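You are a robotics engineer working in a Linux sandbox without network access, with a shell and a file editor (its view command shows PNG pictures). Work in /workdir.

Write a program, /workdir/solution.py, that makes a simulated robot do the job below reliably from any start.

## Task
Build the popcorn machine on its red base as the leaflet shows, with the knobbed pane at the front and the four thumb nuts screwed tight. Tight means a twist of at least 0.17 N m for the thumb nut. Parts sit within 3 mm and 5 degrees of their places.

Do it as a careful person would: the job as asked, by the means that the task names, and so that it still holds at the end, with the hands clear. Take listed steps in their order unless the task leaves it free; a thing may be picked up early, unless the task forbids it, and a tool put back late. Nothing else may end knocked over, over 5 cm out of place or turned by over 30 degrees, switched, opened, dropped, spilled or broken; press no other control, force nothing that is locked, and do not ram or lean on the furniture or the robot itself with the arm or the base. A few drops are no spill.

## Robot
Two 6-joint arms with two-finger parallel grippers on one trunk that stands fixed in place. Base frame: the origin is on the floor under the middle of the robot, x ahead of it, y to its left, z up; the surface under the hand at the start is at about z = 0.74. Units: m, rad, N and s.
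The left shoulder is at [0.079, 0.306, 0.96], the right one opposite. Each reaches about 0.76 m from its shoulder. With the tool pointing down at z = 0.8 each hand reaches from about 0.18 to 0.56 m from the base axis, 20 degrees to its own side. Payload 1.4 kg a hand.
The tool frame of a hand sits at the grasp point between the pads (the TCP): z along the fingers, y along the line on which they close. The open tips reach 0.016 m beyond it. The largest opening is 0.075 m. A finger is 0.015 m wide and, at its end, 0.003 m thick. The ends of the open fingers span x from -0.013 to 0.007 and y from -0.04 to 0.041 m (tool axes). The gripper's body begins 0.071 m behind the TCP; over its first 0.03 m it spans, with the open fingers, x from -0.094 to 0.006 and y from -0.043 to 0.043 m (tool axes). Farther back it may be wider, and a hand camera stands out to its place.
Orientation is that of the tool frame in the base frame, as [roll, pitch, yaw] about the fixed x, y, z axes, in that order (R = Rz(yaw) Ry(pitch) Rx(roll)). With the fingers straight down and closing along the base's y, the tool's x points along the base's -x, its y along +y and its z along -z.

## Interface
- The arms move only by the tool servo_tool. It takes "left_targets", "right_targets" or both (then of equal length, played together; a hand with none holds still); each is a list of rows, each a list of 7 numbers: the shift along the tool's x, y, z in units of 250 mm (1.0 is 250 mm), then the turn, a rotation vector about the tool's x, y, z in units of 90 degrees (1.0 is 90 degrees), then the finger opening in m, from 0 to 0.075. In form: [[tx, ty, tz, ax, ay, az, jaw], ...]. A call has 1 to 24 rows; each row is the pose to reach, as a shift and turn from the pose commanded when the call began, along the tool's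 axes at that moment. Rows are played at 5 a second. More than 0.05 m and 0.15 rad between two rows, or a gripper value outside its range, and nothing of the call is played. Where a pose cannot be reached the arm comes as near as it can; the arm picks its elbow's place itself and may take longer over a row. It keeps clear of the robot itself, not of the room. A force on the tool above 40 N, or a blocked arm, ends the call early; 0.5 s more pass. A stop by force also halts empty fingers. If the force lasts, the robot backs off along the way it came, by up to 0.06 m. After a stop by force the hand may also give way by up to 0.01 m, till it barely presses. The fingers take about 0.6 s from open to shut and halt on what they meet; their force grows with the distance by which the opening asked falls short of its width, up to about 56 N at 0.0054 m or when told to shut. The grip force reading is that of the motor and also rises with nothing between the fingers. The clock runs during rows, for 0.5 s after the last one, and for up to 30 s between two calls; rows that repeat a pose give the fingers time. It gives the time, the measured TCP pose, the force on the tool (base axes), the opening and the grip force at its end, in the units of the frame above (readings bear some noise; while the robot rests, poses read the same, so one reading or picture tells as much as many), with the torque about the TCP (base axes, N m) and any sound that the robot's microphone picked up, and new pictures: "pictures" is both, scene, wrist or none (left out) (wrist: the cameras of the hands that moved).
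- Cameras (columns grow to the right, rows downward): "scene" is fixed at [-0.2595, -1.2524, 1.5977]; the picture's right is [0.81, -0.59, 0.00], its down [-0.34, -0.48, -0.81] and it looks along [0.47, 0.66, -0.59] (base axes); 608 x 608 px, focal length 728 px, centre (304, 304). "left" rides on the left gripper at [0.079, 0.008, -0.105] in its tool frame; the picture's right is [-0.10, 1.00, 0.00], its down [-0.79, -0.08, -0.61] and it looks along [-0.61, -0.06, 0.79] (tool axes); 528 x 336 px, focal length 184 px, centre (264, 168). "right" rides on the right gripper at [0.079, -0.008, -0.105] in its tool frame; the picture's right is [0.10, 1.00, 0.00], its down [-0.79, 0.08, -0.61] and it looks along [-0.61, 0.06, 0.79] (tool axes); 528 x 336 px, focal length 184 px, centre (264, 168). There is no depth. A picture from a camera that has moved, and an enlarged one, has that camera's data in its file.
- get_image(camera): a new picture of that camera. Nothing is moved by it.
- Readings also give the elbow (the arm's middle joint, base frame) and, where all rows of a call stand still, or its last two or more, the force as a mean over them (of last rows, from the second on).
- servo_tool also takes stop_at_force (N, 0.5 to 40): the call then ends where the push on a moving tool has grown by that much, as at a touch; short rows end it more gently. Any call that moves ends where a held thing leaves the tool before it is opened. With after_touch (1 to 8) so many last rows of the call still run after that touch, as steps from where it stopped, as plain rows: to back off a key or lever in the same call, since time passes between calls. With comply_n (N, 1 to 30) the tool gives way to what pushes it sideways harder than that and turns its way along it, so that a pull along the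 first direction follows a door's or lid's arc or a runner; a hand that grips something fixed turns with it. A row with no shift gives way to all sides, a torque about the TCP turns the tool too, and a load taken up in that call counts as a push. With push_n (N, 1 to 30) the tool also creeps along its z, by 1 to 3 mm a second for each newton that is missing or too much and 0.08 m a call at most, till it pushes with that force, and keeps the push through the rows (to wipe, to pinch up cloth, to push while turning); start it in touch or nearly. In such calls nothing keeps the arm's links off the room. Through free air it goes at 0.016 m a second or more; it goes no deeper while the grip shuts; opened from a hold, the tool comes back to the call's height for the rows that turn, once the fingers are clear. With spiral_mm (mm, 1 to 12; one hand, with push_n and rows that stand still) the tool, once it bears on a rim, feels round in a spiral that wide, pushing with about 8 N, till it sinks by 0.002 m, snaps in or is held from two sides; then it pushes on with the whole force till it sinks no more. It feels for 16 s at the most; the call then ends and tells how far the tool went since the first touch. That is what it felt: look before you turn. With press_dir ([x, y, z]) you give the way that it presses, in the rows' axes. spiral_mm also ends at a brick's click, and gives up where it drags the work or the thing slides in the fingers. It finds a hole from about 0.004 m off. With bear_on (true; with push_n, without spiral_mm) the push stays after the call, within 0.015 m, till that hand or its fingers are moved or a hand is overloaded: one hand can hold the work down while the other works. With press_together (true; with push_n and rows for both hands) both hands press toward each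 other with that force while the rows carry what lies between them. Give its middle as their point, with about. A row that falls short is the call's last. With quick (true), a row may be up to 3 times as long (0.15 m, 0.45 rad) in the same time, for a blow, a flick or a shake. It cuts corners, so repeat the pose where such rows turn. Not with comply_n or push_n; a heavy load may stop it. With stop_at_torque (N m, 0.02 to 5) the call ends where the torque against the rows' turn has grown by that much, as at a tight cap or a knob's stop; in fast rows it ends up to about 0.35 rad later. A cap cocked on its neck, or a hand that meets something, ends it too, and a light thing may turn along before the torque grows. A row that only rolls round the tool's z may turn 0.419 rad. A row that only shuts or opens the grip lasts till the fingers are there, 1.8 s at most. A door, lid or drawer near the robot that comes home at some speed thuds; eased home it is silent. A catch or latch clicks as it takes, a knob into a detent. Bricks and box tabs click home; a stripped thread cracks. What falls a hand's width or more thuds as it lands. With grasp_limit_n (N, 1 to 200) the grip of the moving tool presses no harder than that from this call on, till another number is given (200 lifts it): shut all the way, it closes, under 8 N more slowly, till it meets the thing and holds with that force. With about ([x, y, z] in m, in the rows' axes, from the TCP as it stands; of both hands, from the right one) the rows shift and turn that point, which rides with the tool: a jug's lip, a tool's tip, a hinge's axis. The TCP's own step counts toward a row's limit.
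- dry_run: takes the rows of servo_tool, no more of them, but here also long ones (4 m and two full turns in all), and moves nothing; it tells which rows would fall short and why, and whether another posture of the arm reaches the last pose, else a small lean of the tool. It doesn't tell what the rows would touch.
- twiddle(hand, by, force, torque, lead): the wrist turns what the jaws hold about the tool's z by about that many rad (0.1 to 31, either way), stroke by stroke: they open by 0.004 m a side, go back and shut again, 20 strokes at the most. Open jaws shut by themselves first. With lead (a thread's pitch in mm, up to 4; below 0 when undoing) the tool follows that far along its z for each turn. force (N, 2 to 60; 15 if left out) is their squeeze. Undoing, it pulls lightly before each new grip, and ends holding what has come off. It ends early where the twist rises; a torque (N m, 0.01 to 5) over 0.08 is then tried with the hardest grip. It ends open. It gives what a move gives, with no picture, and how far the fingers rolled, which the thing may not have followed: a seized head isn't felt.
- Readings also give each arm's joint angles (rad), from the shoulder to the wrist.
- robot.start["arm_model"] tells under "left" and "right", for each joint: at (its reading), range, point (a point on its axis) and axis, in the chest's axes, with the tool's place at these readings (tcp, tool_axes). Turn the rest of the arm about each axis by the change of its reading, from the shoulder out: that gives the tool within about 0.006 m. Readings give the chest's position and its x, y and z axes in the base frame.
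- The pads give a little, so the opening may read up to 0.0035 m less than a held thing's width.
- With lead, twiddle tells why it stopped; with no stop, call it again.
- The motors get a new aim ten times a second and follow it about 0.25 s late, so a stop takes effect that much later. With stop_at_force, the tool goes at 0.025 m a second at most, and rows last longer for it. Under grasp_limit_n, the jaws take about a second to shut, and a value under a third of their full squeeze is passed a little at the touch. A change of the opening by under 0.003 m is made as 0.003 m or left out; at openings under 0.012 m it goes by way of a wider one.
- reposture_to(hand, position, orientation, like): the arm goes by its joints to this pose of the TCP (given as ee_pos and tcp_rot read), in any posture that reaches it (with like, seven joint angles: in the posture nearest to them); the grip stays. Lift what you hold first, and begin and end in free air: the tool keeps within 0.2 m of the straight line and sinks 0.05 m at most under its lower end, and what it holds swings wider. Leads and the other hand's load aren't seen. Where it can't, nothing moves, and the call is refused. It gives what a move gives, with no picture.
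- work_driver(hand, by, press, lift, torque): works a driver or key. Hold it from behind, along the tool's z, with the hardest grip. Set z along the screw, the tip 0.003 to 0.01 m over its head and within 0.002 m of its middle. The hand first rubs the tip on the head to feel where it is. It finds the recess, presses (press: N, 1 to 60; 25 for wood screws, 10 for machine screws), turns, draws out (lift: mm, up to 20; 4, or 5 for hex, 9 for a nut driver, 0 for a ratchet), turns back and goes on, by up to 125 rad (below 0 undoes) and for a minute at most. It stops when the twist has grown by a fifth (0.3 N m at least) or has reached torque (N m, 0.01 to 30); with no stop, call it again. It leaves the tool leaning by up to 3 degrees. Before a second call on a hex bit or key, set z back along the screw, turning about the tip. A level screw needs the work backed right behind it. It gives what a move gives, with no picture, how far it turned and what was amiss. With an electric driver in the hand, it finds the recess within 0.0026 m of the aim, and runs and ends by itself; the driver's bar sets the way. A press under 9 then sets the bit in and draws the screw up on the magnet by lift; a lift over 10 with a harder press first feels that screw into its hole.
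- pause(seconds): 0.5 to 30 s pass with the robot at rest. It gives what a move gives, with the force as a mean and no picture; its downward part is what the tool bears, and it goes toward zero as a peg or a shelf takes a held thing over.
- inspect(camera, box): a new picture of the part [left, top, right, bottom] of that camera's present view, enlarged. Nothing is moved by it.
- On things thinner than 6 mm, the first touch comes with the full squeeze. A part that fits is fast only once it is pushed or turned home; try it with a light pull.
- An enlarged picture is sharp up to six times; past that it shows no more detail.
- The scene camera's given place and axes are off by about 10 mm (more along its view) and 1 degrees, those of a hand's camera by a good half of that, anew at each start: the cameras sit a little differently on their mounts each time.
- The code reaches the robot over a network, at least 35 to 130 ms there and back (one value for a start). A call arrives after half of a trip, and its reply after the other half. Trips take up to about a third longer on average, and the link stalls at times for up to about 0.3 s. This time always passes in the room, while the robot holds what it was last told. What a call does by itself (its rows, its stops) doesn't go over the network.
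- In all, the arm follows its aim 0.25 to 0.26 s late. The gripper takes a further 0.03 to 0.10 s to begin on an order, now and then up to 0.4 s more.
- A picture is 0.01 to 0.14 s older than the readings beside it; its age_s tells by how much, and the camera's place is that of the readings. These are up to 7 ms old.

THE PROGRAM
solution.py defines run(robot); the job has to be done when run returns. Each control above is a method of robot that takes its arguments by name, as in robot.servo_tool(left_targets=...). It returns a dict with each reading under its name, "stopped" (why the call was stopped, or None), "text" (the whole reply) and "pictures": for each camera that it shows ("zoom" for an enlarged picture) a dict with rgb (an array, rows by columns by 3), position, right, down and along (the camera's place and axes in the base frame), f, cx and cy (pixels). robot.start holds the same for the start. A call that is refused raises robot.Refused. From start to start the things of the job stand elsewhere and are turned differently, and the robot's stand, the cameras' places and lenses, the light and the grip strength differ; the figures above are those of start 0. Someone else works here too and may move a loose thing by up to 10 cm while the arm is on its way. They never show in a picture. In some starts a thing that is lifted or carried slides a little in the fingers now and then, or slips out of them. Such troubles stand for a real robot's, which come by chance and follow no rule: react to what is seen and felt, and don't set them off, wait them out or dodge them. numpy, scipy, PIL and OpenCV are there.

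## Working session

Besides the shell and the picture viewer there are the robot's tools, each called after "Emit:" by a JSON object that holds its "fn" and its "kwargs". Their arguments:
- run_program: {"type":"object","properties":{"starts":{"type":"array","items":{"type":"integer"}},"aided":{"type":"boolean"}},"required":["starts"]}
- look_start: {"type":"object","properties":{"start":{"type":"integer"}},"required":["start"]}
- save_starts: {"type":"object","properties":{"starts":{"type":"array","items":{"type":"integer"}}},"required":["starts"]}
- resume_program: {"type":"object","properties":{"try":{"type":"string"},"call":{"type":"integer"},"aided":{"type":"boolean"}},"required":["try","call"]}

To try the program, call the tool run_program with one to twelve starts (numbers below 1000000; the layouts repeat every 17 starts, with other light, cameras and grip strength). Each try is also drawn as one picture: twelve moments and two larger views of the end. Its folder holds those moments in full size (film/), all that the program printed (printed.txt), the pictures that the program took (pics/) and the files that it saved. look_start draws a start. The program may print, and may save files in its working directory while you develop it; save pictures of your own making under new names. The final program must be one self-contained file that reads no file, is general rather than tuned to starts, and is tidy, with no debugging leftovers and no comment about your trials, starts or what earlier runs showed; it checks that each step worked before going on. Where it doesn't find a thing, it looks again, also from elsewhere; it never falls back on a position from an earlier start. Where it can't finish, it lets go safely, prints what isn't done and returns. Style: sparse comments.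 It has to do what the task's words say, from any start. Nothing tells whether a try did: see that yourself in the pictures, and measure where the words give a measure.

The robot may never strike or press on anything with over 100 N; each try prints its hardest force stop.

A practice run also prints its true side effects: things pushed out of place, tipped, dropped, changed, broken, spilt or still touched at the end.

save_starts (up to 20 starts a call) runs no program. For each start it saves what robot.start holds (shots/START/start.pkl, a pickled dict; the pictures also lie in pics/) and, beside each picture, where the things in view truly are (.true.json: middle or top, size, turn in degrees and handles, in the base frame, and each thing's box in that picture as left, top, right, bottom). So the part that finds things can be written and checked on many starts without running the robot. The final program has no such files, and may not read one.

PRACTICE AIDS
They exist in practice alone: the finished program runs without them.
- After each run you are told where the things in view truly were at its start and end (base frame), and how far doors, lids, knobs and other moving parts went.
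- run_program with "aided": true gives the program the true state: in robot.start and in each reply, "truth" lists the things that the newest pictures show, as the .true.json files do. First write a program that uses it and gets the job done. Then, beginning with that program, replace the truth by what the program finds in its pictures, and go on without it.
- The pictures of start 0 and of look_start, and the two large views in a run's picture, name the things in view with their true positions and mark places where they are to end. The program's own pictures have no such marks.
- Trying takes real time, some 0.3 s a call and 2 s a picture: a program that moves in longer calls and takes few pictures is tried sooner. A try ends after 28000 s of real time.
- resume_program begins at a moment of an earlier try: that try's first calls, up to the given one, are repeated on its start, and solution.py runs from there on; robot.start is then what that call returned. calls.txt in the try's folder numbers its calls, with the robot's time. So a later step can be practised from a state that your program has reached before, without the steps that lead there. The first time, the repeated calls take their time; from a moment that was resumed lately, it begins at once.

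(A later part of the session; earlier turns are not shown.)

View /workdir/runs/043_start113/film.png

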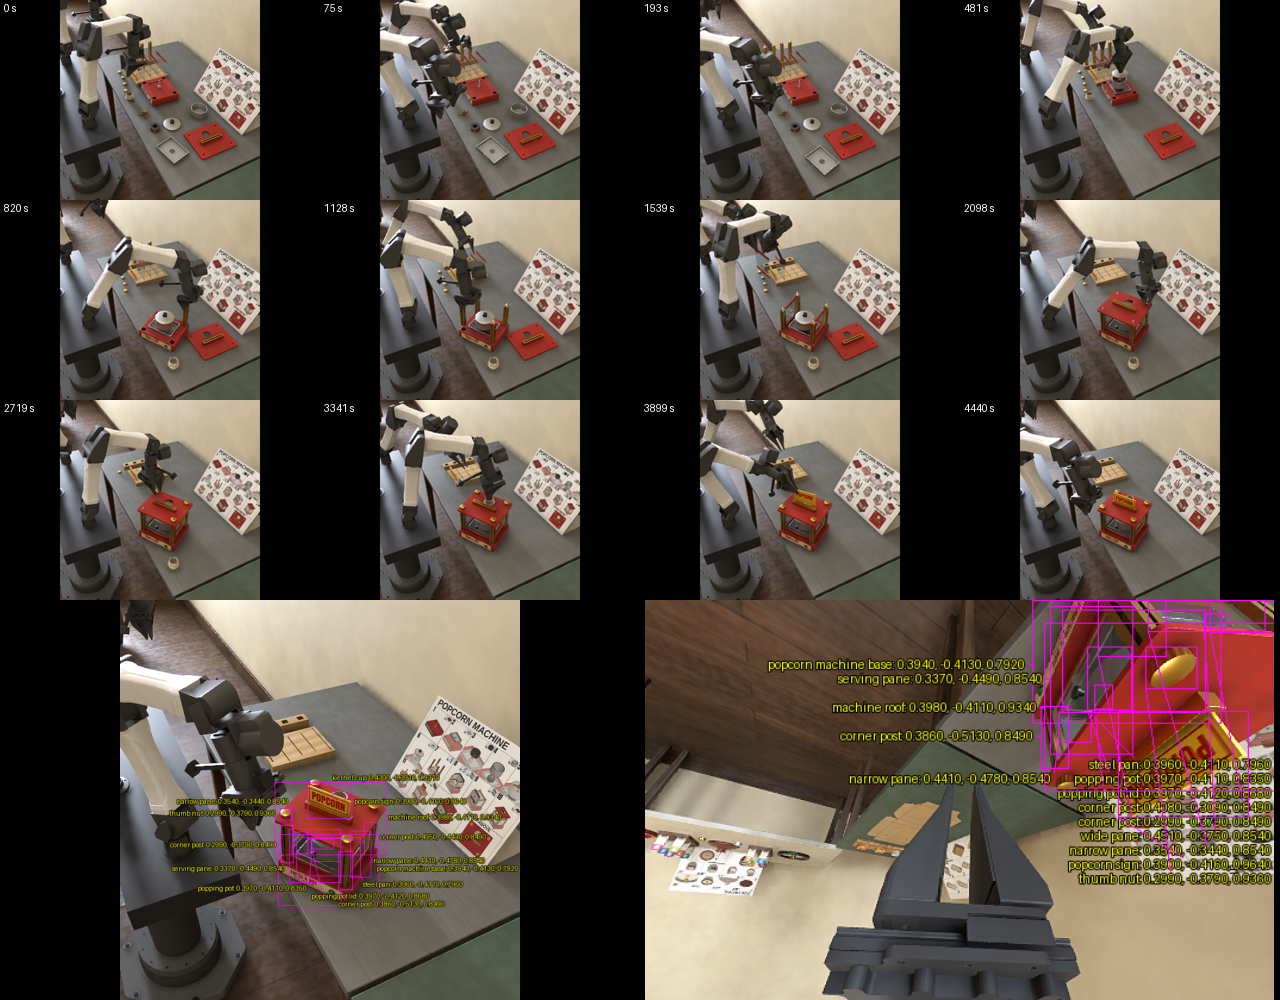

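```bash
cd /workdir; wc -l src/*.py; cat src/40_arm.py
```

```text
   181 src/10_geometry.py
   259 src/20_shapes.py
   186 src/30_vision.py
   185 src/40_arm.py
   141 src/50_world.py
    52 src/60_survey.py
   117 src/62_search.py
   100 src/64_kinds.py
   187 src/70_scene.py
   230 src/74_handling.py
   306 src/76_moving.py
   210 src/78_assembly.py
   114 src/79_screwing.py
   237 src/80_job.py
  2505 total
# ---------------------------------------------------------------- one arm

OPEN = 0.075
STIFFNESS = np.array([80, 80, 80, 10, 10, 10])
DEADBAND = np.array([5.5, 12, 7.5, 6, 6, 7.5]) * 1e-3
GIVE = np.array([0, 0.8, 1.1, 4, 3.5, 0]) * 1e-3
BEND = np.array([0.08, 0.07, 0.09, 0.04, 0.035, 0.03])
SAG = np.array([10, 45, 35, 80, 80, 50]) * 1e-3
LASH = np.array([1.9, 0, 0, 0, 0, 1.1]) * 1e-3
ARM_BALLS = [(1, (0, 0, z), 0.05) for z in (0, .07, .14, .2, .264)]
ARM_BALLS += [(2, (-.06, 0, z), 0.04) for z in (0, .06, .12, .18, .245)] + [(3, (0, 0, .074), 0.048)]


class Arm:
    """Moves one arm by its joints and keeps the difference between read and true angles."""

    def __init__(self, robot, name):
        self.robot, self.name, self.side = robot, name, 1 if name == 'left' else -1
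        self.aim, self.bias = None, np.zeros(3)
        self.read(robot.start)
        self.given_mount = inv(self.read_pose) @ self.camera_of(robot.start['pictures'][name])
        self.mount, self.offset, self.give, self.shift = self.given_mount, np.zeros(6), GIVE, np.zeros(3)
        self.aim, self.first, self.in_step = self.q, self.q, False
        self.sag = np.zeros(6)
        self.jaw, self.held, self.grey = OPEN, None, np.full(3, 95.0)

    @staticmethod
    def camera_of(data):
        return pose(data['position'], Rotation.from_matrix(np.c_[data['right'], data['down'], data['along']]).as_matrix())

    def read(self, reply):
        angles = Rotation.from_euler('xyz', reply[self.name + '_tcp_rot'])
        self.read_pose = pose(reply[self.name + '_ee_pos'], angles.as_matrix())
        self.take(pose(self.bias) @ self.read_pose)
        self.gap, self.load, self.torque = (reply[self.name + key] for key in ('_finger_gap', '_ft_force', '_ft_torque'))

    def take(self, T):
        self.q = inverse(T, self.side)[0]
        if self.aim is not None:
            lag = self.aim - self.q
            self.q -= LASH * np.tanh(lag / 0.002) + BEND * (lag - lag.clip(-DEADBAND, DEADBAND))

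    def error(self, q):
        return self.offset + self.give * weight_torque(q, self.side)

    def pose(self, q=None):
        q = self.q if q is None else q
        return pose(self.shift) @ forward(q + self.error(q), self.side)

    def balls(self, q, jaw):
        """Centres and radii of spheres that fill the arm; the hand's come first."""
        F, hand = frames(q + self.error(q), self.side), hand_balls(jaw, self.side)
        links = np.stack([apply(F[link], at) for link, at, _ in ARM_BALLS], -2)
        return np.concatenate([apply(F[6], hand[:, :3]), links], -2) + self.shift, np.r_[hand[:, 3], [r for _, _, r in ARM_BALLS]]

    def joints(self, T):
        """The readings at which the tool truly has these poses, and the room left to the limits."""
        q, room = inverse(pose(-self.shift) @ T, self.side)
        q = q - self.error(q)
        return q, np.minimum(room, np.minimum(q - LOW, HIGH - q).min(-1))

    def photo(self, box=None):
        if box is None:
            data = self.robot.get_image(camera=self.name)['pictures'][self.name]
        else:
            data = self.robot.inspect(camera=self.name, box=[float(v) for v in box])['pictures']['zoom']
        T = self.camera_of(data) @ inv(self.given_mount)
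        self.bias = (T - self.read_pose)[:3, 3].clip(-0.002, 0.002)
        self.take(T)
        return Picture(data, self)

    def pixels(self, points, q=None):
        """Where points lie in the camera's whole view, and how far ahead of it."""
        lens = self.robot.start['pictures'][self.name]
        local = apply(inv(self.pose(q) @ self.mount), points)
        return lens['f'] * local[..., :2] / np.maximum(local[..., 2:], MM) + (lens['cx'], lens['cy']), local[..., 2]

    def view_size(self):
        return np.array(self.robot.start['pictures'][self.name]['rgb'].shape[1::-1])

    def close_up(self, points, most=5.0):
        size = self.view_size()
        pixels = self.pixels(points)[0].clip(0, size)
        low, high = pixels.min(0), pixels.max(0)
        span = size * np.clip(((high - low + 16) / size).max(), 1 / most, 1)
        corner = ((low + high - span) / 2).clip(0, size - span)
        return self.photo([*corner, *(corner + span)])

    def resync(self):
        """Give the arm an absolute aim: its rows are relative to the last one, and stray over long moves and stops."""
        q = self.aim.clip(LOW + 0.02, HIGH - 0.02)
        T, s = forward(q, self.side), -self.side
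        like = [s * q[0], q[1], 0, q[2], q[3], s * q[4] + PI / 2, s * q[5]]
        try:
            reply = self.robot.reposture_to(hand=self.name, position=T[:3, 3].tolist(), like=[float(a) for a in like],
                                            orientation=Rotation.from_matrix(T[:3, :3]).as_euler('xyz').tolist())
        except self.robot.Refused:
            return
        self.aim, self.in_step = q, not reply['stopped']
        self.read(reply)

    def rows_between(self, first, last):
        T = forward(np.linspace(first, last, 7), self.side)
        steps = diff(T[1:], T[:-1])
        return 6 * max(norm(steps[:, :3], axis=1).max() / 0.047, norm(steps[:, 3:], axis=1).max() / 0.142)

    def send(self, aims, jaw=None, **options):
        """Play joint aims, a row each; long steps are split. False if the arm did not get through."""
        self.jaw = self.jaw if jaw is None else float(np.clip(jaw, 0, OPEN))
        if not self.in_step:
            self.resync()
        rows = [self.aim]
        for aim in np.clip(aims, LOW + 0.005, HIGH - 0.005):
            rows += list(np.linspace(rows[-1], aim, 2 + int(self.rows_between(rows[-1], aim)))[1:])
        for first in range(1, len(rows), 24):
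            batch = np.array(rows[first:first + 24])
            steps = diff(inv(forward(self.aim, self.side)) @ forward(batch, self.side), np.eye(4))
            table = np.c_[steps[:, :3] / 0.25, steps[:, 3:] / (PI / 2), [self.jaw] * len(batch)]
            reply = self.robot.servo_tool(**{self.name + '_targets': table.tolist()}, **options)
            self.aim = batch[-1]
            self.read(reply)
            through = not reply['stopped'] and not any(key.startswith(self.name + ' hand') for key in reply)
            if not through:
                self.aim, self.in_step = self.q + self.sag, False
            if self.held and self.gap < self.held.kind.least:
                thing, self.held, self.sag = self.held, None, 0 * self.sag
                thing.put(thing.pose())
                thing.dropped = True
                raise Lost(thing)
            if not through:
                return False
        return True

    def glide(self, path, speed=1.0):
        """Follow joint waypoints, easing into and out of each leg."""
        rows, start = [], self.aim
        for goal in np.asarray(path) + self.sag:
            pace = np.r_[0.4, np.ones(int(1.09 * self.rows_between(start, goal) / speed)), 0.4]
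            rows += list(start + (np.cumsum(pace) / pace.sum())[:, None] * (goal - start))
            start = goal
        through, self.in_step = self.send(rows + rows[-1:]), False
        return through

    def levers(self, q, at):
        """Joint torques for a unit force along each axis, at a point that rides with the tool."""
        J = jacobian(q, self.side)
        return J[..., :3] + np.cross(J[..., 3:], (forward(q, self.side)[..., :3, :3] @ at)[..., None, :])

    def steer(self, poses, force=0 * Z, at=0 * Z, **options):
        """Follow tool poses, a row each, leading each joint through its friction and bearing on with the force."""
        path, way, mark, aims = self.joints(np.reshape(poses, (-1, 4, 4)))[0], np.zeros(6), self.q, []
        for q, push in zip(path, np.broadcast_to(force, (len(path), 3))):
            moved = abs(q - mark) > 0.001
            way, mark = np.where(moved, np.sign(q - mark), way), np.where(moved, q, mark)
            aims.append(q + self.sag + way * DEADBAND + self.levers(q, at) @ push / STIFFNESS)
        return self.send(aims, **options)

    def line(self, goal, step=0.012, **options):
        far = diff(goal, self.pose())
        return self.steer(between(self.pose(), goal, 2 + int(max(norm(far[:3]), norm(far[3:]) * 0.2) / step)), **options)

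    def reach(self, goal, tolerance=0.002, step=0.012):
        """Go straight to a pose in free air, learning how much the arm sags."""
        sag = self.sag
        for attempt, worst in enumerate((1, 0.018, 0.01, 0.007)):
            if not self.line(goal, step) or norm(diff(goal, self.pose())[:3]) > worst:
                break
            miss = self.joints(goal)[0] - self.q
            self.sag = (self.sag + miss ** 3 / (miss ** 2 + 0.005 ** 2)).clip(-SAG, SAG)
            if norm(diff(goal, self.pose()) * (1, 1, 1, 0.2, 0.2, 0.2)) < tolerance + 0.004 * (attempt > 1):
                return
        if norm(diff(goal, self.pose()) * (1, 1, 1, 0.2, 0.2, 0.2)) > tolerance + 0.004:
            log('  HELD', diff(goal, self.pose()) * 1000, self.sag * 1000, (self.aim - self.q) * 1000, attempt)
            self.sag = sag
            raise Trouble('the %s arm is held back' % self.name)

    def force(self, at=0 * Z):
        """The force that the tool exerts, from how far the soft joints are held back."""
        weight = 1 / (DEADBAND * STIFFNESS)
        return np.linalg.lstsq(self.levers(self.q, at) * weight[:, None], (self.aim - self.q - self.sag) / DEADBAND, rcond=None)[0]

    def grip(self, jaw, rows=4, **options):
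        return self.send([self.aim] * rows, jaw, **options)
```

```bash
cd /workdir; cat src/50_world.py; cat src/10_geometry.py
```

```text
# ---------------------------------------------------------------- things and free paths

class Thing:
    """A part, whose pose is kept relative to what carries it: the table, a hand or the base."""

    def __init__(self, name, shape, T, carrier=None):
        self.name, self.shape, self.carrier, self.local = name, shape, carrier, T
        self.kind, self.grip, self.goal, self.home = None, None, T, T
        self.fitted = self.dropped = False
        self.turns = 0.0

    def pose(self):
        return self.local if self.carrier is None else self.carrier.pose() @ self.local

    def put(self, T, carrier=None):
        self.carrier, self.local = carrier, T if carrier is None else inv(carrier.pose()) @ T

    def lies(self):
        return (self.home if isinstance(self.carrier, Arm) else self.pose())[2, 2] < 0.6

    def foot(self):
        return self.shape.hull[self.shape.hull[:, 2] < 0.006]

    def standing(self, T, table):
        return upright((*T[:2, 3], table + self.kind.floor), yaw_of(T))

    def points(self, margin=0.0):
        return (apply(self.pose(), self.shape.hull)[:, None] + np.r_[np.eye(3), -np.eye(3)] * margin).reshape(-1, 3)

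    def distance(self, points, T=None, within=0.1):
        local = apply(inv(self.pose() if T is None else T), points.reshape(-1, 3))
        hull = self.shape.hull
        out = norm(np.maximum(np.maximum(hull.min(0) - local, local - hull.max(0)), 0), axis=1)
        near = out < within
        out[near] = np.maximum(self.shape.distance(local[near]), np.where(out[near] > 0, out[near], -1))
        return out.reshape(points.shape[:-1])


BODY = [Thing('crossbar', Shape().block(310, 860, 760, 852), np.eye(4)), Thing('mast', Shape().drum(70, 852, 70, 1600, (-40, 0)), np.eye(4))]
BODY += [Thing('shoulder', Shape().drum(110, 852, 110, 1010, (60, 300 * side)), np.eye(4)) for side in (-1, 1)]


class World:
    """Both arms and all known things; plans free paths among them."""

    def __init__(self, robot):
        self.left, self.right = Arm(robot, 'left'), Arm(robot, 'right')
        self.table, self.things, self.mates, self.doubt = 0.74, [], [], 0.0
        self.random = np.random.default_rng(0)

    def other(self, arm):
        return self.left if arm is self.right else self.right

    def clearance(self, arm, q, jaw, skip=(), load=None, partner=True, extra=()):
        """Least distance from the arm, and from a load (thing, pose in the tool), to everything else."""
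        q = np.atleast_2d(q)
        centres, radii = arm.balls(q, jaw)
        own = np.arange(len(radii)) >= len(radii) - len(ARM_BALLS)
        if load:
            points = apply(arm.pose(q) @ load[1], load[0].shape.hull)
            centres = np.concatenate([centres, points], 1)
            radii, own = np.r_[radii, np.zeros(points.shape[1])], np.r_[own, np.zeros(points.shape[1], bool)]
            skip = (*skip, load[0])
        least = (centres[..., 2] - radii).min(1) - self.table
        for part in BODY:
            least = np.minimum(least, (part.distance(centres[:, ~own]) - (radii + 0.012 * (radii != CAMERA * MM))[~own]).min(1))
        for thing in (*self.things, *extra):
            if thing not in skip:
                least = np.minimum(least, (thing.distance(centres) - radii).min(1))
        return np.minimum(least, self.apart(arm, centres, radii + 0.018 * own, self.other(arm).q) - 0.005) if partner else least

    def apart(self, arm, centres, radii, q):
        """How far sets of spheres are from the other arm at these joint angles."""
        other, least = self.other(arm), np.full(len(centres), 0.15)
        theirs, sizes = other.balls(q, other.gap)
        sizes[-len(ARM_BALLS):] += 0.018
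        near = norm(centres[:, ::4, None] - theirs[::4], axis=-1).min((1, 2)) < 0.3
        least[near] = (norm(centres[near, :, None] - theirs, axis=-1) - radii[:, None] - sizes).min((1, 2), initial=1)
        return least

    def route(self, arm, goal, margin=0.025):
        """Joint waypoints to the goal through free air, by growing a tree from either end."""
        load, jaw, draw = arm.held and (arm.held, arm.held.local), max(arm.gap, arm.jaw), self.random
        ends = np.array([arm.q, goal])
        at_ends = self.clearance(arm, ends, jaw, load=load)

        def span(a, b):
            return norm((a - b) * (0.45, 0.4, 0.35, 0.22, 0.18, 0.13), axis=-1)

        def advance(a, b):
            """The share of the way from a to b that is free."""
            shares = np.linspace(0, 1, 3 + int(span(a, b) / 0.012))
            for stride in (4, 1):
                q = a + shares[::stride, None] * (b - a)
                need = np.minimum(margin, (at_ends - 0.002 + 6 * margin * span(q[:, None], ends)).min(1))
                blocked = np.flatnonzero(self.clearance(arm, q, jaw, load=load) < need)
                shares = shares[:max(blocked[0] * stride - 1, 1)] if len(blocked) else shares
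            return shares[-1]

        def grow(tree, target):
            path = min(tree, key=lambda path: span(path[-1], target))
            share = advance(path[-1], target)
            if share == 1 or share * span(path[-1], target) > 0.02:
                tree.append(path + [path[-1] + share * (target - path[-1])])
            return share == 1

        trees = [[arm.q]], [[goal]]
        if advance(*ends) == 1:
            return [goal]
        for k in range(160):
            mine, scatter = trees[k % 2], min(0.1 + k / 120, 0.6)
            if k % 4 < 2:
                lift, back = ((0, 0.05), (0.06, 0), (0.04, 0.04), (0.12, 0), (0, 0.1), (0.12, 0.05))[k // 4 % 6]
                T = arm.pose(mine[draw.integers(len(mine))][-1])
                target = arm.joints(pose(lift * Z) @ T @ pose(-back * Z))[0]
            else:
                target = arm.q + draw.random() * (goal - arm.q) + scatter * draw.normal((0, -1, 0, -1, 0, 0))
            grow(mine, target.clip(np.maximum(LOW + 0.06, (-9, -9, 0.5, -9, -9, -9)), HIGH - 0.06))
            if grow(trees[1 - k % 2], mine[-1][-1]):
                rest, path = trees[0][-1] + trees[1][-1][-2::-1], []
                while len(rest) > 1:
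                    rest = next((rest[j:] for j in range(len(rest) - 1, 1, -1) if advance(rest[0], rest[j]) == 1), rest[1:])
                    path.append(rest[0])
                return path
        if margin > 0.008:
            return self.route(arm, goal, margin / 2)
        raise Trouble('no free way for the %s arm' % arm.name)

    def travel(self, arm, goal):
        if not arm.glide(self.route(arm, goal), 0.7 if arm.held else 1.0):
            raise Trouble('the %s arm was stopped on its way' % arm.name)

    def screens(self, arm, *things):
        """What may hide these things from the arm's camera, apart from its own hand."""
        out = [(other.shape, other.pose(), 0.001) for other in self.things if other not in things and len(other.shape.lines)]
        return out + [(hand_solids(self.other(arm).gap), self.other(arm).pose(), 0.003)]

    def views(self, shape, pictures, *things):
        return [(shape, picture, hand_screen(picture, 0.0015) + self.screens(picture.arm, *things)) for picture in pictures]


"""Builds the popcorn machine with two arms, guided by the hand cameras.

The parts are found by fitting edge models to the pictures. The right arm fits each part by sight and feel;
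the left arm watches, and passes on what the right cannot reach.
"""
import functools
import itertools

import cv2
import numpy as np
from scipy.linalg import block_diag
from scipy.optimize import least_squares
from scipy.spatial.distance import cdist
from scipy.spatial.transform import Rotation

MM = 1e-3
PI = np.pi
X, Y, Z = np.eye(3)
CORNERS = np.array([(1, 1), (-1, 1), (-1, -1), (1, -1)])
norm = np.linalg.norm


class Trouble(Exception):
    """A step did not work; the caller may try again."""


class Lost(Trouble):
    """A thing is not where it was thought to be."""

    def __init__(self, thing, sign='is not where it was'):
        super().__init__('the %s %s' % (thing.name, sign))
        self.thing = thing


# ---------------------------------------------------------------- poses

def turn(axis, angle):
    angle = np.asarray(angle, float)
    i, j = (axis + 1) % 3, (axis + 2) % 3
    R = np.zeros(angle.shape + (3, 3))
    R[..., axis, axis] = 1
    R[..., i, i] = R[..., j, j] = np.cos(angle)
    R[..., j, i] = np.sin(angle)
    R[..., i, j] = -np.sin(angle)
    return R


def pose(p=(0, 0, 0), R=np.eye(3)):
    p = np.asarray(p, float)
    T = np.zeros(np.broadcast_shapes(p.shape[:-1], R.shape[:-2]) + (4, 4))
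    T[..., :3, :3], T[..., :3, 3], T[..., 3, 3] = R, p, 1
    return T


def upright(p, yaw=0.0):
    return pose(p, turn(2, yaw))


def inv(T):
    R = np.swapaxes(T[..., :3, :3], -1, -2)
    return pose(-(R @ T[..., :3, 3:])[..., 0], R)


def apply(T, points):
    points = np.asarray(points, float)
    if points.ndim == 1:
        return T[..., :3, :3] @ points + T[..., :3, 3]
    return points @ np.swapaxes(T[..., :3, :3], -1, -2) + T[..., None, :3, 3]


def matrix(vector):
    return Rotation.from_rotvec(vector).as_matrix()


def nudge(T, d):
    """T shifted by d[:3] and turned about its own origin by d[3:], in outer axes."""
    d = np.asarray(d, float)
    return pose(T[..., :3, 3] + d[..., :3], matrix(d[..., 3:]) @ T[..., :3, :3])


def diff(A, B):
    R = A[..., :3, :3] @ np.swapaxes(B[..., :3, :3], -1, -2)
    return np.concatenate([A[..., :3, 3] - B[..., :3, 3], Rotation.from_matrix(R).as_rotvec()], -1)


def between(A, B, count):
    return nudge(A, np.linspace(0, 1, count + 1)[1:, None] * diff(B, A))


def about(point, vector):
    R = matrix(vector)
    return pose(point - R @ point, R)


def lever(offset):
    """Takes a small shift and turn about one point to the same about a point this far from it."""
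    return np.block([[np.eye(3), np.cross(offset, np.eye(3))], [np.zeros((3, 3)), np.eye(3)]])


def yaw_of(T):
    return np.arctan2(T[..., 1, 0] - T[..., 0, 1], T[..., 0, 0] + T[..., 1, 1])


def wrap(angle, period=2 * PI):
    return (angle + period / 2) % period - period / 2


def unit(v):
    return v / np.maximum(norm(v, axis=-1, keepdims=True), 1e-12)


def grid(*axes):
    return np.array(list(itertools.product(*axes)), float).T


def tool(p, heading=0.0, pitch=0.0, roll=0.0):
    """Tool pose: fingers down, then pitched towards the heading and rolled."""
    return pose(p, turn(2, heading) @ turn(1, PI - np.asarray(pitch)) @ turn(2, roll))


# ---------------------------------------------------------------- kinematics

AXES = (2, 1, 1, 1, 0, 2)
LINKS = np.array([(0, 0, 0), (20, 0, 0), (0, 0, 264), (-60, 0, 245), (0, 0, 74), (0, 0, 0)]) * MM
TIP = np.array([44, 0, 166.3]) * MM
LOW = np.array([-2.583, -1.536, 0.035, -1.536, -1.536, -2.059])
HIGH = np.array([2.583, 2.059, 3.054, 1.536, 1.536, 2.059])
MASSES = ((1, 1.3, (0, 0, .13)), (2, 1.0, (-.05, 0, .13)), (3, .45, (0, 0, .05)), (5, 1.0, (0, 0, .08)))


def shoulder(side):
    return np.array([0.06, 0.3 * side, 0.96])


def frames(q, side):
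    T, out = pose(shoulder(side)), []
    for j in range(6):
        T = T @ pose(LINKS[j], turn(AXES[j], q[..., j]))
        out.append(T)
    return out + [T @ pose(TIP)]


def forward(q, side):
    return frames(q, side)[-1]


def inverse(T, side):
    """Joint angles for tool poses, and how far they stay inside the arm's range."""
    wrist = apply(T, -TIP) - shoulder(side)
    q1 = np.arctan2(wrist[..., 1], wrist[..., 0])
    M = turn(2, -q1) @ T[..., :3, :3]
    q5 = -np.arcsin(np.clip(M[..., 1, 2], -1, 1))
    q6 = np.arctan2(M[..., 1, 0], M[..., 1, 1])
    pitch = np.arctan2(M[..., 0, 2], M[..., 2, 2]) % (2 * PI)
    r = np.hypot(wrist[..., 0], wrist[..., 1]) - LINKS[1, 0] - LINKS[4, 2] * np.sin(pitch)
    z = wrist[..., 2] - LINKS[4, 2] * np.cos(pitch)
    a, b, d = LINKS[2, 2], norm(LINKS[3]), np.hypot(r, z)
    bend = np.arccos(np.clip((d * d - a * a - b * b) / (2 * a * b), -1, 1))
    q2 = np.arctan2(r, z) - np.arctan2(b * np.sin(bend), a + b * np.cos(bend))
    q3 = bend + np.arctan2(-LINKS[3, 0], LINKS[3, 2])
    q = np.stack([q1, q2, q3, pitch - q2 - q3, q5, q6], -1)
    return q, np.minimum(np.minimum(q - LOW, HIGH - q).min(-1), (a + b - d) * 8)


def jacobian(q, side):
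    F = frames(q, side)
    axes = np.stack([F[j][..., :3, AXES[j]] for j in range(6)], -2)
    levers = np.stack([F[6][..., :3, 3] - F[j][..., :3, 3] for j in range(6)], -2)
    return np.concatenate([np.cross(axes, levers), axes], -1)


def weight_torque(q, side):
    F, torque = frames(q, side), np.zeros(q.shape)
    for link, mass, centre in MASSES:
        p = apply(F[link], centre)
        for j in range(link + 1):
            moment = np.cross(p - F[j][..., :3, 3], -9.81 * mass * Z)
            torque[..., j] += (moment * F[j][..., :3, AXES[j]]).sum(-1)
    return torque
```

```bash
cd /workdir; cat src/78_assembly.py; cat src/80_job.py
```

```text
# ---------------------------------------------------------------- fitting the parts

SLACK = spread_of(0.15, 1.5)
PLACED = spread_of(3, 30)
WOBBLE = {'post': spread_of(0.3, 7.5), 'roof': spread_of((1.2, 1.2, 0.4), (3, 3, 10)), 'stud': spread_of((2, 2, 1), 3)}


def circling(count, turns):
    angles = np.arange(count) * 2 * PI * turns / count
    return np.c_[np.cos(angles), np.sin(angles), 0 * angles] * np.minimum(1, np.arange(count)[::-1, None] / 3)


class Fitting(Moving):
    """Fits the part in the right hand; poses and forces are in the base's frame, points in the part's."""

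    def where(self):
        return inv(self.base.pose()) @ self.right.held.pose()

    def tool_for(self, T):
        return self.base.pose() @ T @ inv(self.right.held.local)

    def bear(self, poses, force=0 * Z, at=0 * Z):
        if not self.right.steer(self.tool_for(poses), force @ self.base.pose()[:3, :3].T, apply(self.right.held.local, at)):
            raise Trouble('the right arm was stopped')

    def lean(self, point):
        """How far the mates stand from their goals near this point."""
        shifts, weights = [0 * Z], [1]
        for mate in [mate for mate in self.mates if mate.name == self.mates[-1].name]:
            near = apply(inv(mate.goal), point).clip(mate.shape.hull.min(0), mate.shape.hull.max(0))
            shifts.append(apply(mate.local, near) - apply(mate.goal, near))
            weights.append((norm(apply(mate.goal, near) - point) + 0.01) ** -4)
        return np.average(shifts, 0, weights) * (1, 1, 0)

    def sight(self, thing, at=0 * Z):
        """Measure the base, a part and its mates with both cameras; the left camera's own error is worked out with them."""
        bodies, focus = [self.base, thing, *self.mates], apply(thing.pose(), at)
        level = upright((*self.base.pose()[:2, 3], self.table + BASE_TOP), yaw_of(self.base.pose()))
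        priors, spreads = zip((level, STEADY), in_hand(thing) if self.right.held is thing else (thing.pose(), PLACED),
                              *((level @ (mate.goal if mate.name == 'post' else mate.local), WOBBLE[mate.name]) for mate in self.mates))
        total = np.linalg.inv(block_diag(*spreads, 2 * STEADY))
        pulls, maps, shown = np.zeros(len(total)), np.eye(len(total)).reshape(len(bodies) + 1, 6, -1), set()
        for k in range(2, len(bodies)):
            maps[k, :, :6] = lever(priors[k][:3, 3] - level[:3, 3])
        watched = bodies[any(mate.name == 'roof' for mate in self.mates):]
        for arm in (self.right, self.left):
            pictures = [arm.close_up(np.concatenate([body.points(0.008) for body in watched])), arm.close_up(around(focus, 0.025))]
            for k in (0, *range(2, len(bodies)), 1):
                body, prior = bodies[k], priors[k]
                if body not in watched or self.blind(arm, body):
                    continue
                depends = maps[k] + lever(prior[:3, 3] - focus) @ maps[-1] * (arm is self.left)
                gain = np.linalg.solve(total, depends.T).T
                expected, spread = nudge(prior, gain @ pulls), spreads[k] / (6 if body in shown else 2) + gain @ depends.T
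                found = self.match(self.views(body.shape, pictures, body), expected, spread,
                                   slips(thing) if body is self.right.held and body not in shown else ())
                if found and (body is thing or abs(found[0] - expected)[2, 3] < (0.012 if arm is self.left else 0.008)):
                    T, _, information, pull = found
                    damped = depends.T @ np.linalg.inv(2 * np.eye(6) + information @ SLACK)
                    total += damped @ information @ depends
                    pulls += damped @ (pull + information @ diff(T, prior))
                    shown.add(body)
        if shown <= {thing} or thing not in shown:
            raise Lost(self.base if shown <= {thing} else thing)
        steps = maps @ np.linalg.solve(total, pulls)
        log('   sight', *(diff(nudge(prior, step), body.pose()) * 1000 for body, prior, step in zip(bodies[:2], priors, steps)), steps[-1] * 1000)
        for body, prior, step in zip(bodies, priors, steps):
            body.put(nudge(prior, step), body.carrier)
        log('   leans', [self.lean(apply(mate.goal, mate.shape.hull[:, 2].max() * Z))[:2] * 1000 for mate in self.mates])

    def hover(self, wanted, at=0 * Z, tolerance=0.002):
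        """Bring the held part to a pose, by sight; gives that pose as shifted with the mates."""
        thing = self.right.held
        target = pose(self.lean(apply(wanted, at))) @ wanted
        for _ in range(4):
            self.right.reach(self.tool_for(target), 0.004, 0.008)
            self.sight(thing, at)
            if not thing.shape.period:
                respin = spun(yaw_of(inv(self.where()) @ wanted))
                thing.local, thing.grip = thing.local @ respin, inv(respin) @ thing.grip
            target = pose(self.lean(apply(wanted, at))) @ wanted
            miss = diff(self.where() @ pose(at), target @ pose(at))
            log('hover', miss * 1000)
            miss = norm(miss * (1, 1, 0.5, 0.05, 0.05, 0.05))
            if miss < tolerance:
                break
        if miss > 2 * tolerance:
            raise Trouble('the %s could not be held over its place' % thing.name)
        return target

    def approach(self, rim, depth):
        """Hold the part over its seat, with the left camera watching its foot."""
        arm, thing = self.right, self.right.held
        self.rest(self.left)
        height = next((h for h in (0.055, 0.04) if thing.kind.passable and np.isfinite(self.awkwardness(up(h) @ rim))), 0.025)
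        self.travel(arm, arm.joints(self.tool_for(up(height) @ rim))[0])
        watched = apply(self.base.pose() @ up(0.003) @ rim, thing.foot())
        tools = self.tool_for(up(np.array([0, -depth / 2, -depth])) @ rim)
        self.view(self.left, thing, watched, 0.2, unit(watched.mean(0) - (arm.pose() @ arm.mount)[:3, 3]),
                  arm.joints(np.r_[tools, tools[2:] @ up(-0.035)])[0])
        if thing.kind.passable:
            self.sight(thing)
        self.check_hold(arm)
        self.hover(up(0.015) @ rim, tolerance=0.005)

    def awkwardness(self, T):
        tools = self.tool_for(T)[None, None]
        return (self.effort(self.right, tools) + self.crowding(self.right, tools, self.right.gap, [self.right.held]))[0]

    def tuck(self, rim, attempt):
        """Start a square foot in its socket: lean it, dip the low corner in, slide that home and straighten up."""
        side = self.right.held.grip[:3, 1]
        corners = [0.01 * (i * np.cross(side, Z) + j * side) for i, j in CORNERS]
        leanings = [rim @ about(corner, np.cross(Z, unit(corner)) * 0.14) for corner in corners]
        (usable,) = cheapest(np.array([self.awkwardness(T) for T in leanings]) + 0.3 * (CORNERS[:, 0] < 0), 3)
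        if not len(usable):
            raise Trouble('there is no room to lean the post')
        corner, leaning = corners[usable[attempt % len(usable)]], leanings[usable[attempt % len(usable)]]
        toward = rim[:3, :3] @ unit(corner)
        short = pose(-0.004 * toward) @ leaning
        self.hover(up(0.003) @ short, corner)
        self.bear(between(up(0.003) @ short, up(-0.002) @ short, 6), np.linspace(0, -1.5, 6)[:, None] * Z, corner)
        log('  landed', (apply(self.where(), corner) - apply(rim, corner)) * 1000, toward, self.right.force())
        self.bear(between(up(-0.002) @ short, up(-0.003) @ leaning, 8), np.linspace(0.2, 1.5, 8)[:, None] * toward - 1.5 * Z, corner)
        log('  slid', (apply(self.where(), corner) - apply(rim, corner)) * 1000)
        twist = spun(0.025 * circling(16, 4)[:, 0])
        self.bear(between(up(-0.003) @ leaning, up(-0.006) @ rim, 16) @ twist, np.linspace(1.2, 0.3, 16)[:, None] * toward - 2 * Z, corner)
        log('  straight', diff(self.where(), rim) * 1000)
        return norm(diff(self.where(), rim)[:2]) < 0.004

    def catch(self, T, corner, way, bias=0 * Z):
        """Lower a corner into its groove; if it lands beside it, push it across till it drops in."""
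        spot, along, stray = apply(T, corner), np.cross(way, Z), 0.0
        self.bear(between(self.where(), up(-0.004) @ T, 6), np.linspace(0, 1, 6)[:, None] * bias, corner)
        if (apply(self.where(), corner) - spot) @ way > 0.003:
            way = -way
        for push in np.arange(0, 3.1, 0.3):
            moved = apply(self.where(), corner) - spot
            log('  catch', round(push, 1), round(moved @ way * 1000, 1), moved * 1000, self.right.force())
            if moved[2] < -0.0035 or moved @ way > 0.008:
                return abs(moved @ way) < 0.008
            stray = np.clip(stray + 0.6 * moved @ along, -0.003, 0.003)
            aim = (moved @ way + 0.001) * way - stray * along + (min(moved[2], 0.001) - 0.003) * Z
            self.bear([pose(aim) @ T] * 2, bias + push * way - 1.2 * Z, corner)
        return False

    def lodge(self, T, corner, along, across):
        """Press a pane's end against its post and work it from side to side; True if it has gone home in the groove."""
        sway = circling(18, 2)[:, 1:2] * across
        self.bear(pose(0.0035 * sway + 0.002 * along) @ between(self.where(), T, 18), 0.5 * along + 0.4 * sway, corner)
        moved = apply(self.where(), corner) - apply(T, corner)
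        log('  lodged', round(moved @ along * 1000, 1), round(moved @ across * 1000, 1), round(moved[2] * 1000, 1))
        return moved @ along > -0.0005 and abs(moved @ across) < 0.006

    def slot(self, rim, attempt):
        """Start a plate in its grooves: first the end under the hand, with the other lifted clear of its stud, then that."""
        plate, way = self.right.held, (-1) ** attempt
        half = plate.shape.hull[:, 0].max()
        rigid, side = plate.name == 'sign', np.sign(plate.grip[0, 3] - 0.02 * plate.grip[0, 2])
        end, tilt = min(itertools.product((1, -1), (0.12,) if rigid else (0.2, 0.16)),
                        key=lambda lean: self.awkwardness(rim @ about(lean[0] * half * X, lean[0] * lean[1] * Y)) - 0.4 * lean[0] * side - 9 * lean[1])
        first, along, across, inset = end * half * X, end * rim[:3, 0], way * rim[:3, 1], 0.002 if rigid else 0.0008
        short, dip = MM * np.array((5, (5, 3, 2.5, 4)[attempt]) if rigid else ((1.5, 4.5, 0.8, 6.5)[attempt], 8))
        start = pose(0.003 * Z - inset * across - short * along) @ rim @ about(first, tilt * end * Y)
        log('  slot', end, tilt, way)
        if not self.catch(up(-0.003) @ self.hover(start, first), first, across):
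            return False
        raised = about(first, 0.0015 / half * end * Y)
        dipped = rim @ about(-first, dip / (2 * half) * end * Y) @ about(first, inset / (2 * half) * way * end * Z) @ raised
        if not rigid and not self.lodge(dipped, first, along, across):
            return False
        over = self.hover(pose((0.0017 if rigid else 0.0007) * along) @ dipped, -first, 0.003 if rigid else 0.002)
        log('  second', (apply(self.where(), -first) - apply(over, -first)) * 1000, (apply(self.where(), first) - apply(rim, first)) * 1000, along, across)
        return self.catch(over @ inv(raised), -first, across, 0.8 * rigid * along)

    def above(self, T):
        """How far the highest corner of the held part still is above where it would be at T."""
        hull = self.right.held.shape.hull
        return (apply(self.where(), hull) - apply(T, hull))[:, 2].max()

    def settle(self, T, deep):
        """Land the held part at T and circle ever wider, bearing lightly, till all of it has dropped this deep."""
        self.bear(between(self.where(), up(-deep - 0.0015) @ T, 5))
        for radius in (3, 4, 5, 6, 7):
            log('  settle', radius, round(-self.above(T) * 1000, 1), diff(self.where(), T) * 1000, self.right.force())
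            if self.above(T) < -deep:
                break
            T = pose((self.where() - T)[:3, 3] * (0.3, 0.3, 0)) @ T
            rounds = radius * MM * circling(16, 1.75) + (min(self.above(T), 0) - 0.0003 * radius) * Z
            self.bear(pose(rounds) @ T @ spun(0.015 * circling(16, 4)[:, 0]), -2 * Z)
        return self.above(T) < -deep

    def sink(self, goal, sway):
        """Lower the held part to its goal by stages, circling where it sticks; True once it is there."""
        stalls = 0
        for _ in range(16):
            strength, low = min(0.3 + 0.35 * stalls, 1), max(self.above(goal) - (0.015 if stalls else 0.03), 0)
            heights = np.r_[np.linspace(self.where()[2, 3] - goal[2, 3], low, 6)[1:], [low] * 8 * bool(stalls or not low)]
            rounds = circling(len(heights), len(heights) / 6)
            self.bear(up(heights) @ goal @ spun(0.02 * strength * rounds[:, 0]), rounds * sway * strength - (2 + 2 * strength) * Z)
            log('  sunk', stalls, diff(self.where(), goal) * 1000)
            if stalls > (self.right.held.name == 'pan') and self.where()[2, 3] - goal[2, 3] < (0.0038 if self.mates else 0.002):
                foot = self.right.held.foot()
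                return norm((apply(self.where(), foot) - apply(goal, foot))[:, :2], axis=1).max() < 0.008
            stalls = stalls + 1 if not low or self.above(goal) > low + 0.006 else 0
            if stalls == 4:
                break
        return False


# ---------------------------------------------------------------- the job

ATTEMPTS = 12
SETBACKS = (Trouble, ValueError, IndexError)


def clear_enough(thing, score):
    """Whether a score from the search means that the thing is there; small parts score low."""
    return score > {'nut': 0.15, 'stirrer': 0.18, 'heater': 0.2}.get(thing.name, 0.25)


class Job(Screwing):
    """Goes through the leaflet, checking each step and recovering from setbacks."""

    def seat(self, goal, depth):
        """Fit the held part at its goal, which lies this far below where it first meets its seat."""
        thing, rim = self.right.held, up(depth) @ goal
        self.approach(rim, depth)
        for attempt in range(4):
            if thing.name == 'post':
                started = self.tuck(rim, attempt)
            elif thing.kind.passable:
                started = self.slot(rim, attempt)
            else:
                aside = 0.0025 * (attempt > 0) * turn(2, 2.1 * attempt + 5 * self.doubt) @ X
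                over = up(-0.004) @ self.hover(pose(aside + 0.004 * Z) @ rim)
                started = not self.mates or self.settle(over, 0.003)
            if started and self.sink(pose(self.lean(goal[:3, 3]) * (thing.name != 'roof')) @ goal, 1 if thing.kind.level > 0.06 else 4):
                return
            self.bear(between(self.where(), up(0.008) @ rim, 4 + int(depth / 0.01)))
        raise Trouble('the %s did not go in' % thing.name)

    def misfit(self, thing, goal):
        """How far a part on the base is from its goal; under 1 will do."""
        middle = thing.shape.hull[:, 2].max() / 2 * Z
        shift = (apply(thing.local, middle) - apply(goal, middle) - self.lean(apply(goal, middle))) @ goal[:3, :3]
        askew = wrap(yaw_of(inv(goal) @ thing.local), thing.shape.period) if thing.shape.period and thing.name != 'stirrer' else 0
        play = (7, 4.5) if thing.kind.passable else {'lid': 2.7, 'nut': 7}.get(thing.name, 4.5)
        return max(norm(shift[:2] / play) / MM, shift[2] / (0.003 if self.mates or thing.name == 'post' else 0.002), -shift[2] / 0.005,
                   norm(thing.local[:2, 2]) / (0.02 if thing.name == 'pan' else 0.09), abs(askew) / (0.2 if thing.name == 'post' else 0.07))

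    def sits(self, thing, goal):
        """Whether a part has come to rest at its goal; before saying no, both cameras look again from new places."""
        for again in (False, True):
            for arm in (self.right, self.left) * again:
                self.rest(self.left)
                self.view(arm, thing, thing.points()[::6], 0.2)
            try:
                self.sight(thing)
            except Lost:
                if again:
                    raise
                continue
            log('PLACED', thing.name, diff(thing.local, goal) * 1000, round(self.misfit(thing, goal), 2))
            if self.misfit(thing, goal) < 1:
                return True
        return False

    def install(self, thing, goal, depth):
        if thing.name == 'nut':
            if thing.carrier is not self.base or not thing.turns or norm(diff(thing.local, goal)[:2]) > 0.008:
                self.fetch(thing, turned(up(0.005) @ goal, 0), depth, self.stroke_costs(goal))
                self.start_nut(goal, depth)
            self.tighten(thing, goal)
        elif thing.carrier is not self.base or self.misfit(thing, goal) > 1:
            goal = self.fetch(thing, turned(goal, thing.shape.period), depth)
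            self.seat(goal, depth)
            self.let_go(self.right, self.base)
        if thing.turns < RUN_DOWN and not self.sits(thing, goal):
            raise Trouble('the %s does not sit right' % thing.name)
        thing.fitted, thing.goal = True, goal
        thing.local = pose((thing.local - goal)[:3, 3] * (1, 1, 0) * (thing.name in ('roof', 'nut'))) @ goal
        self.rest(self.left)

    def back_off(self):
        for arm in sorted((self.left, self.right), key=lambda arm: bool(arm.held)):
            arm.sag = arm.sag * bool(arm.held)
            for _ in range(6 if arm.held else 2):
                if self.clearance(arm, arm.q, arm.gap, load=arm.held and (arm.held, arm.held.local))[0] > 0.012:
                    break
                arm.line(up(0.03) @ arm.pose() if arm.held else arm.pose() @ up(-0.03))

    def nearest_first(self, place):
        return sorted((self.left, self.right), key=lambda arm: norm(place - shoulder(arm.side)))

    def confirm(self, thing, T):
        """Take a close look at a loose thing that may be at T, and see how it lies; False if it is not there."""
        before = thing.carrier, thing.local
        thing.put(T)
        for arm in self.nearest_first(T[:3, 3]):
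            try:
                self.view(arm, thing, thing.points()[::6], 0.16)
            except Trouble:
                continue
            picture = arm.close_up(thing.points(0.025))
            shot('posture_%d' % Spy.n, picture)
            score, seen_at = Survey(self, [picture]).locate(thing)
            shown = clear_enough(thing, score) and thing.distance(apply(seen_at, thing.shape.hull)).min() < 0.005
            thing.put(seen_at if shown else T)
            if self.leans(thing):
                shown = self.look(arm, thing) or shown
            if shown:
                return True
            self.rest(arm)
            break
        thing.carrier, thing.local = before
        return False

    def search(self, thing):
        """Look for a thing where it was, then round about there, then all over the table."""
        place, pictures, wrong = thing.pose()[:3, 3], [], []
        if thing.carrier is None:
            place = np.r_[place[:2], self.table]
        arms = self.nearest_first(place)
        for arm in arms:
            self.rest(arm)
            arm.jaw = arm.jaw if arm.held else OPEN
        for arm in arms:
            try:
                self.view(arm, thing, around(place + 0.05 * Z, 0.03), 0.28)
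            except Trouble:
                continue
            pictures.append(arm.close_up(around(place, 0.13)))
            shot('lost_%d' % Spy.n, pictures[-1])
            shown = self.look(arm, thing, 2 * NUDGED)
            self.rest(arm)
            if shown and thing.name in TUMBLERS and thing.carrier is None:
                self.confirm(thing, thing.pose())
            if shown:
                return
        for shift in (None, 0, 0.15):
            for arm in arms * (shift is not None):
                pictures += self.sweep(arm, shift)
                self.rest(arm)
            for _ in range(2):
                score, T = Survey(self, pictures).locate(thing, wrong)
                if clear_enough(thing, score) and T[2, 2] > 0.9 and thing.name not in TUMBLERS:
                    return thing.put(T)
                if score < 0.07 or thing.kind.passable:
                    break
                if self.confirm(thing, T):
                    return
                wrong.append(Thing('wrong place', thing.shape, T))
        raise Trouble('the %s was not found again' % thing.name)

    def refind(self, thing):
        if isinstance(thing.carrier, Arm):
            self.travel(thing.carrier, thing.carrier.joints(up(0.02) @ thing.carrier.pose())[0])
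            return
        if thing.dropped:
            below = thing.standing(thing.pose(), self.table)
            thing.local, thing.dropped = thing.home if norm((below - thing.home)[:2, 3]) < 0.02 else below, False
        self.search(thing)
        for other in (*self.touching(thing), thing):
            if self.touching(other):
                self.confirm(other, other.pose())
                log('heap', other.name, other.pose()[:3, 3] * 1000, other.pose()[2, 2])

    def persist(self, action, *arguments):
        """Carry a step through, getting clear and looking again whenever it fails."""
        lost = None
        for attempt in range(ATTEMPTS):
            self.doubt = min(0.2 * attempt, 0.8)
            try:
                if attempt:
                    self.back_off()
                if lost:
                    self.refind(lost)
                    lost = None
                return action(*arguments)
            except (*SETBACKS, self.right.robot.Refused) as trouble:
                log('TROUBLE', trouble, where_from(self))
                print('Setback:', trouble)
                lost, last = getattr(trouble, 'thing', lost), trouble
        raise Trouble(last)

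    def steps(self):
        """The leaflet's steps: part, its place on the base (mm), its turn, and how deep it goes in (mm)."""
        for name, z, depth in (('pan', -4, 58.5), ('heater', -0.8, 55), ('pot', 20.5, 34), ('stirrer', 24.6, 30), ('lid', 64.5, 4)):
            if min(self.take_costs(arm, self.named(name)[0]).min() for arm in (self.left, self.right)) == np.inf:
                self.persist(self.bring_base)
            yield name, (0, 0, z), 0, depth
        self.persist(self.bring_base)
        self.persist(self.keep_in_reach, self.named('roof')[0], up(0.13), 0.017)
        sockets = sorted(SOCKETS, key=lambda at: -norm(apply(self.base.pose(), np.r_[at, 0] * MM) - shoulder(-1)))
        yield from (('post', (*at, -27), 0, 27) for at in sockets)
        yield from (('narrow pane', (way * sockets[0][0], 0, 0), PI / 2, 130) for way in (1, -1))
        yield from (('wide pane', (0, 65, 0), 0, 130), ('knobbed pane', (0, -65, 0), 0, 130), ('roof', (0, 0, 130), 0, 17))
        yield from (('nut', (*at, 138), 0, 9) for at in sockets)
        yield from (('cup', (0, 36, 119.7), 0, 18.3), ('sign', (0, -10, 143), 0, 15))

    def step(self, name, at, yaw, depth):
        thing = min((thing for thing in self.named(name) if not thing.fitted),
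                    key=lambda thing: (name == 'nut' and min(self.take_costs(self.right, thing).min(), self.take_costs(self.left, thing).min() + 1),
                                       thing.pose()[0, 3]))
        goal = upright(np.array(at) * MM, yaw)
        self.mates = [mate for mate in self.things if mate.fitted and mate.name in WOBBLE
                      and mate.distance(apply(self.base.pose() @ goal, thing.shape.hull)).min() < 0.011]
        if name == 'nut':
            self.mates = [*self.named('roof'), Thing('stud', stud_shape(), goal, self.base)]
        self.persist(self.install, thing, goal, depth * MM)

    def put_back(self, arm):
        """Set a held thing down where it was taken, or failing that on whatever is below it."""
        if arm.held and self.doubt < 0.3:
            self.rest(self.other(arm))
            self.set_down(arm, arm.held.home)
        elif arm.held:
            arm.line(up(self.table - arm.held.points()[:, 2].min()) @ arm.pose(), 0.005, stop_at_force=8)
            self.let_go(arm)

    def withdraw(self):
        """Put down whatever is still held and take both hands away."""
        for action in (self.put_back, self.rest):
            for arm in (self.left, self.right):
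                try:
                    self.persist(action, arm)
                except Trouble as trouble:
                    print('While withdrawing:', trouble)


def run(robot):
    job = Job(robot)
    try:
        job.learn()
        for step in job.steps():
            job.step(*step)
    except (*SETBACKS, robot.Refused) as trouble:
        print('Stopped:', trouble)
    job.withdraw()
    left = [thing.name for thing in job.things if thing.kind and not thing.fitted and thing.name != 'base']
    if left or not job.named('nut'):
        print('Not done:', ', '.join(left) or 'everything')
    else:
        print('The popcorn machine is built.')
```

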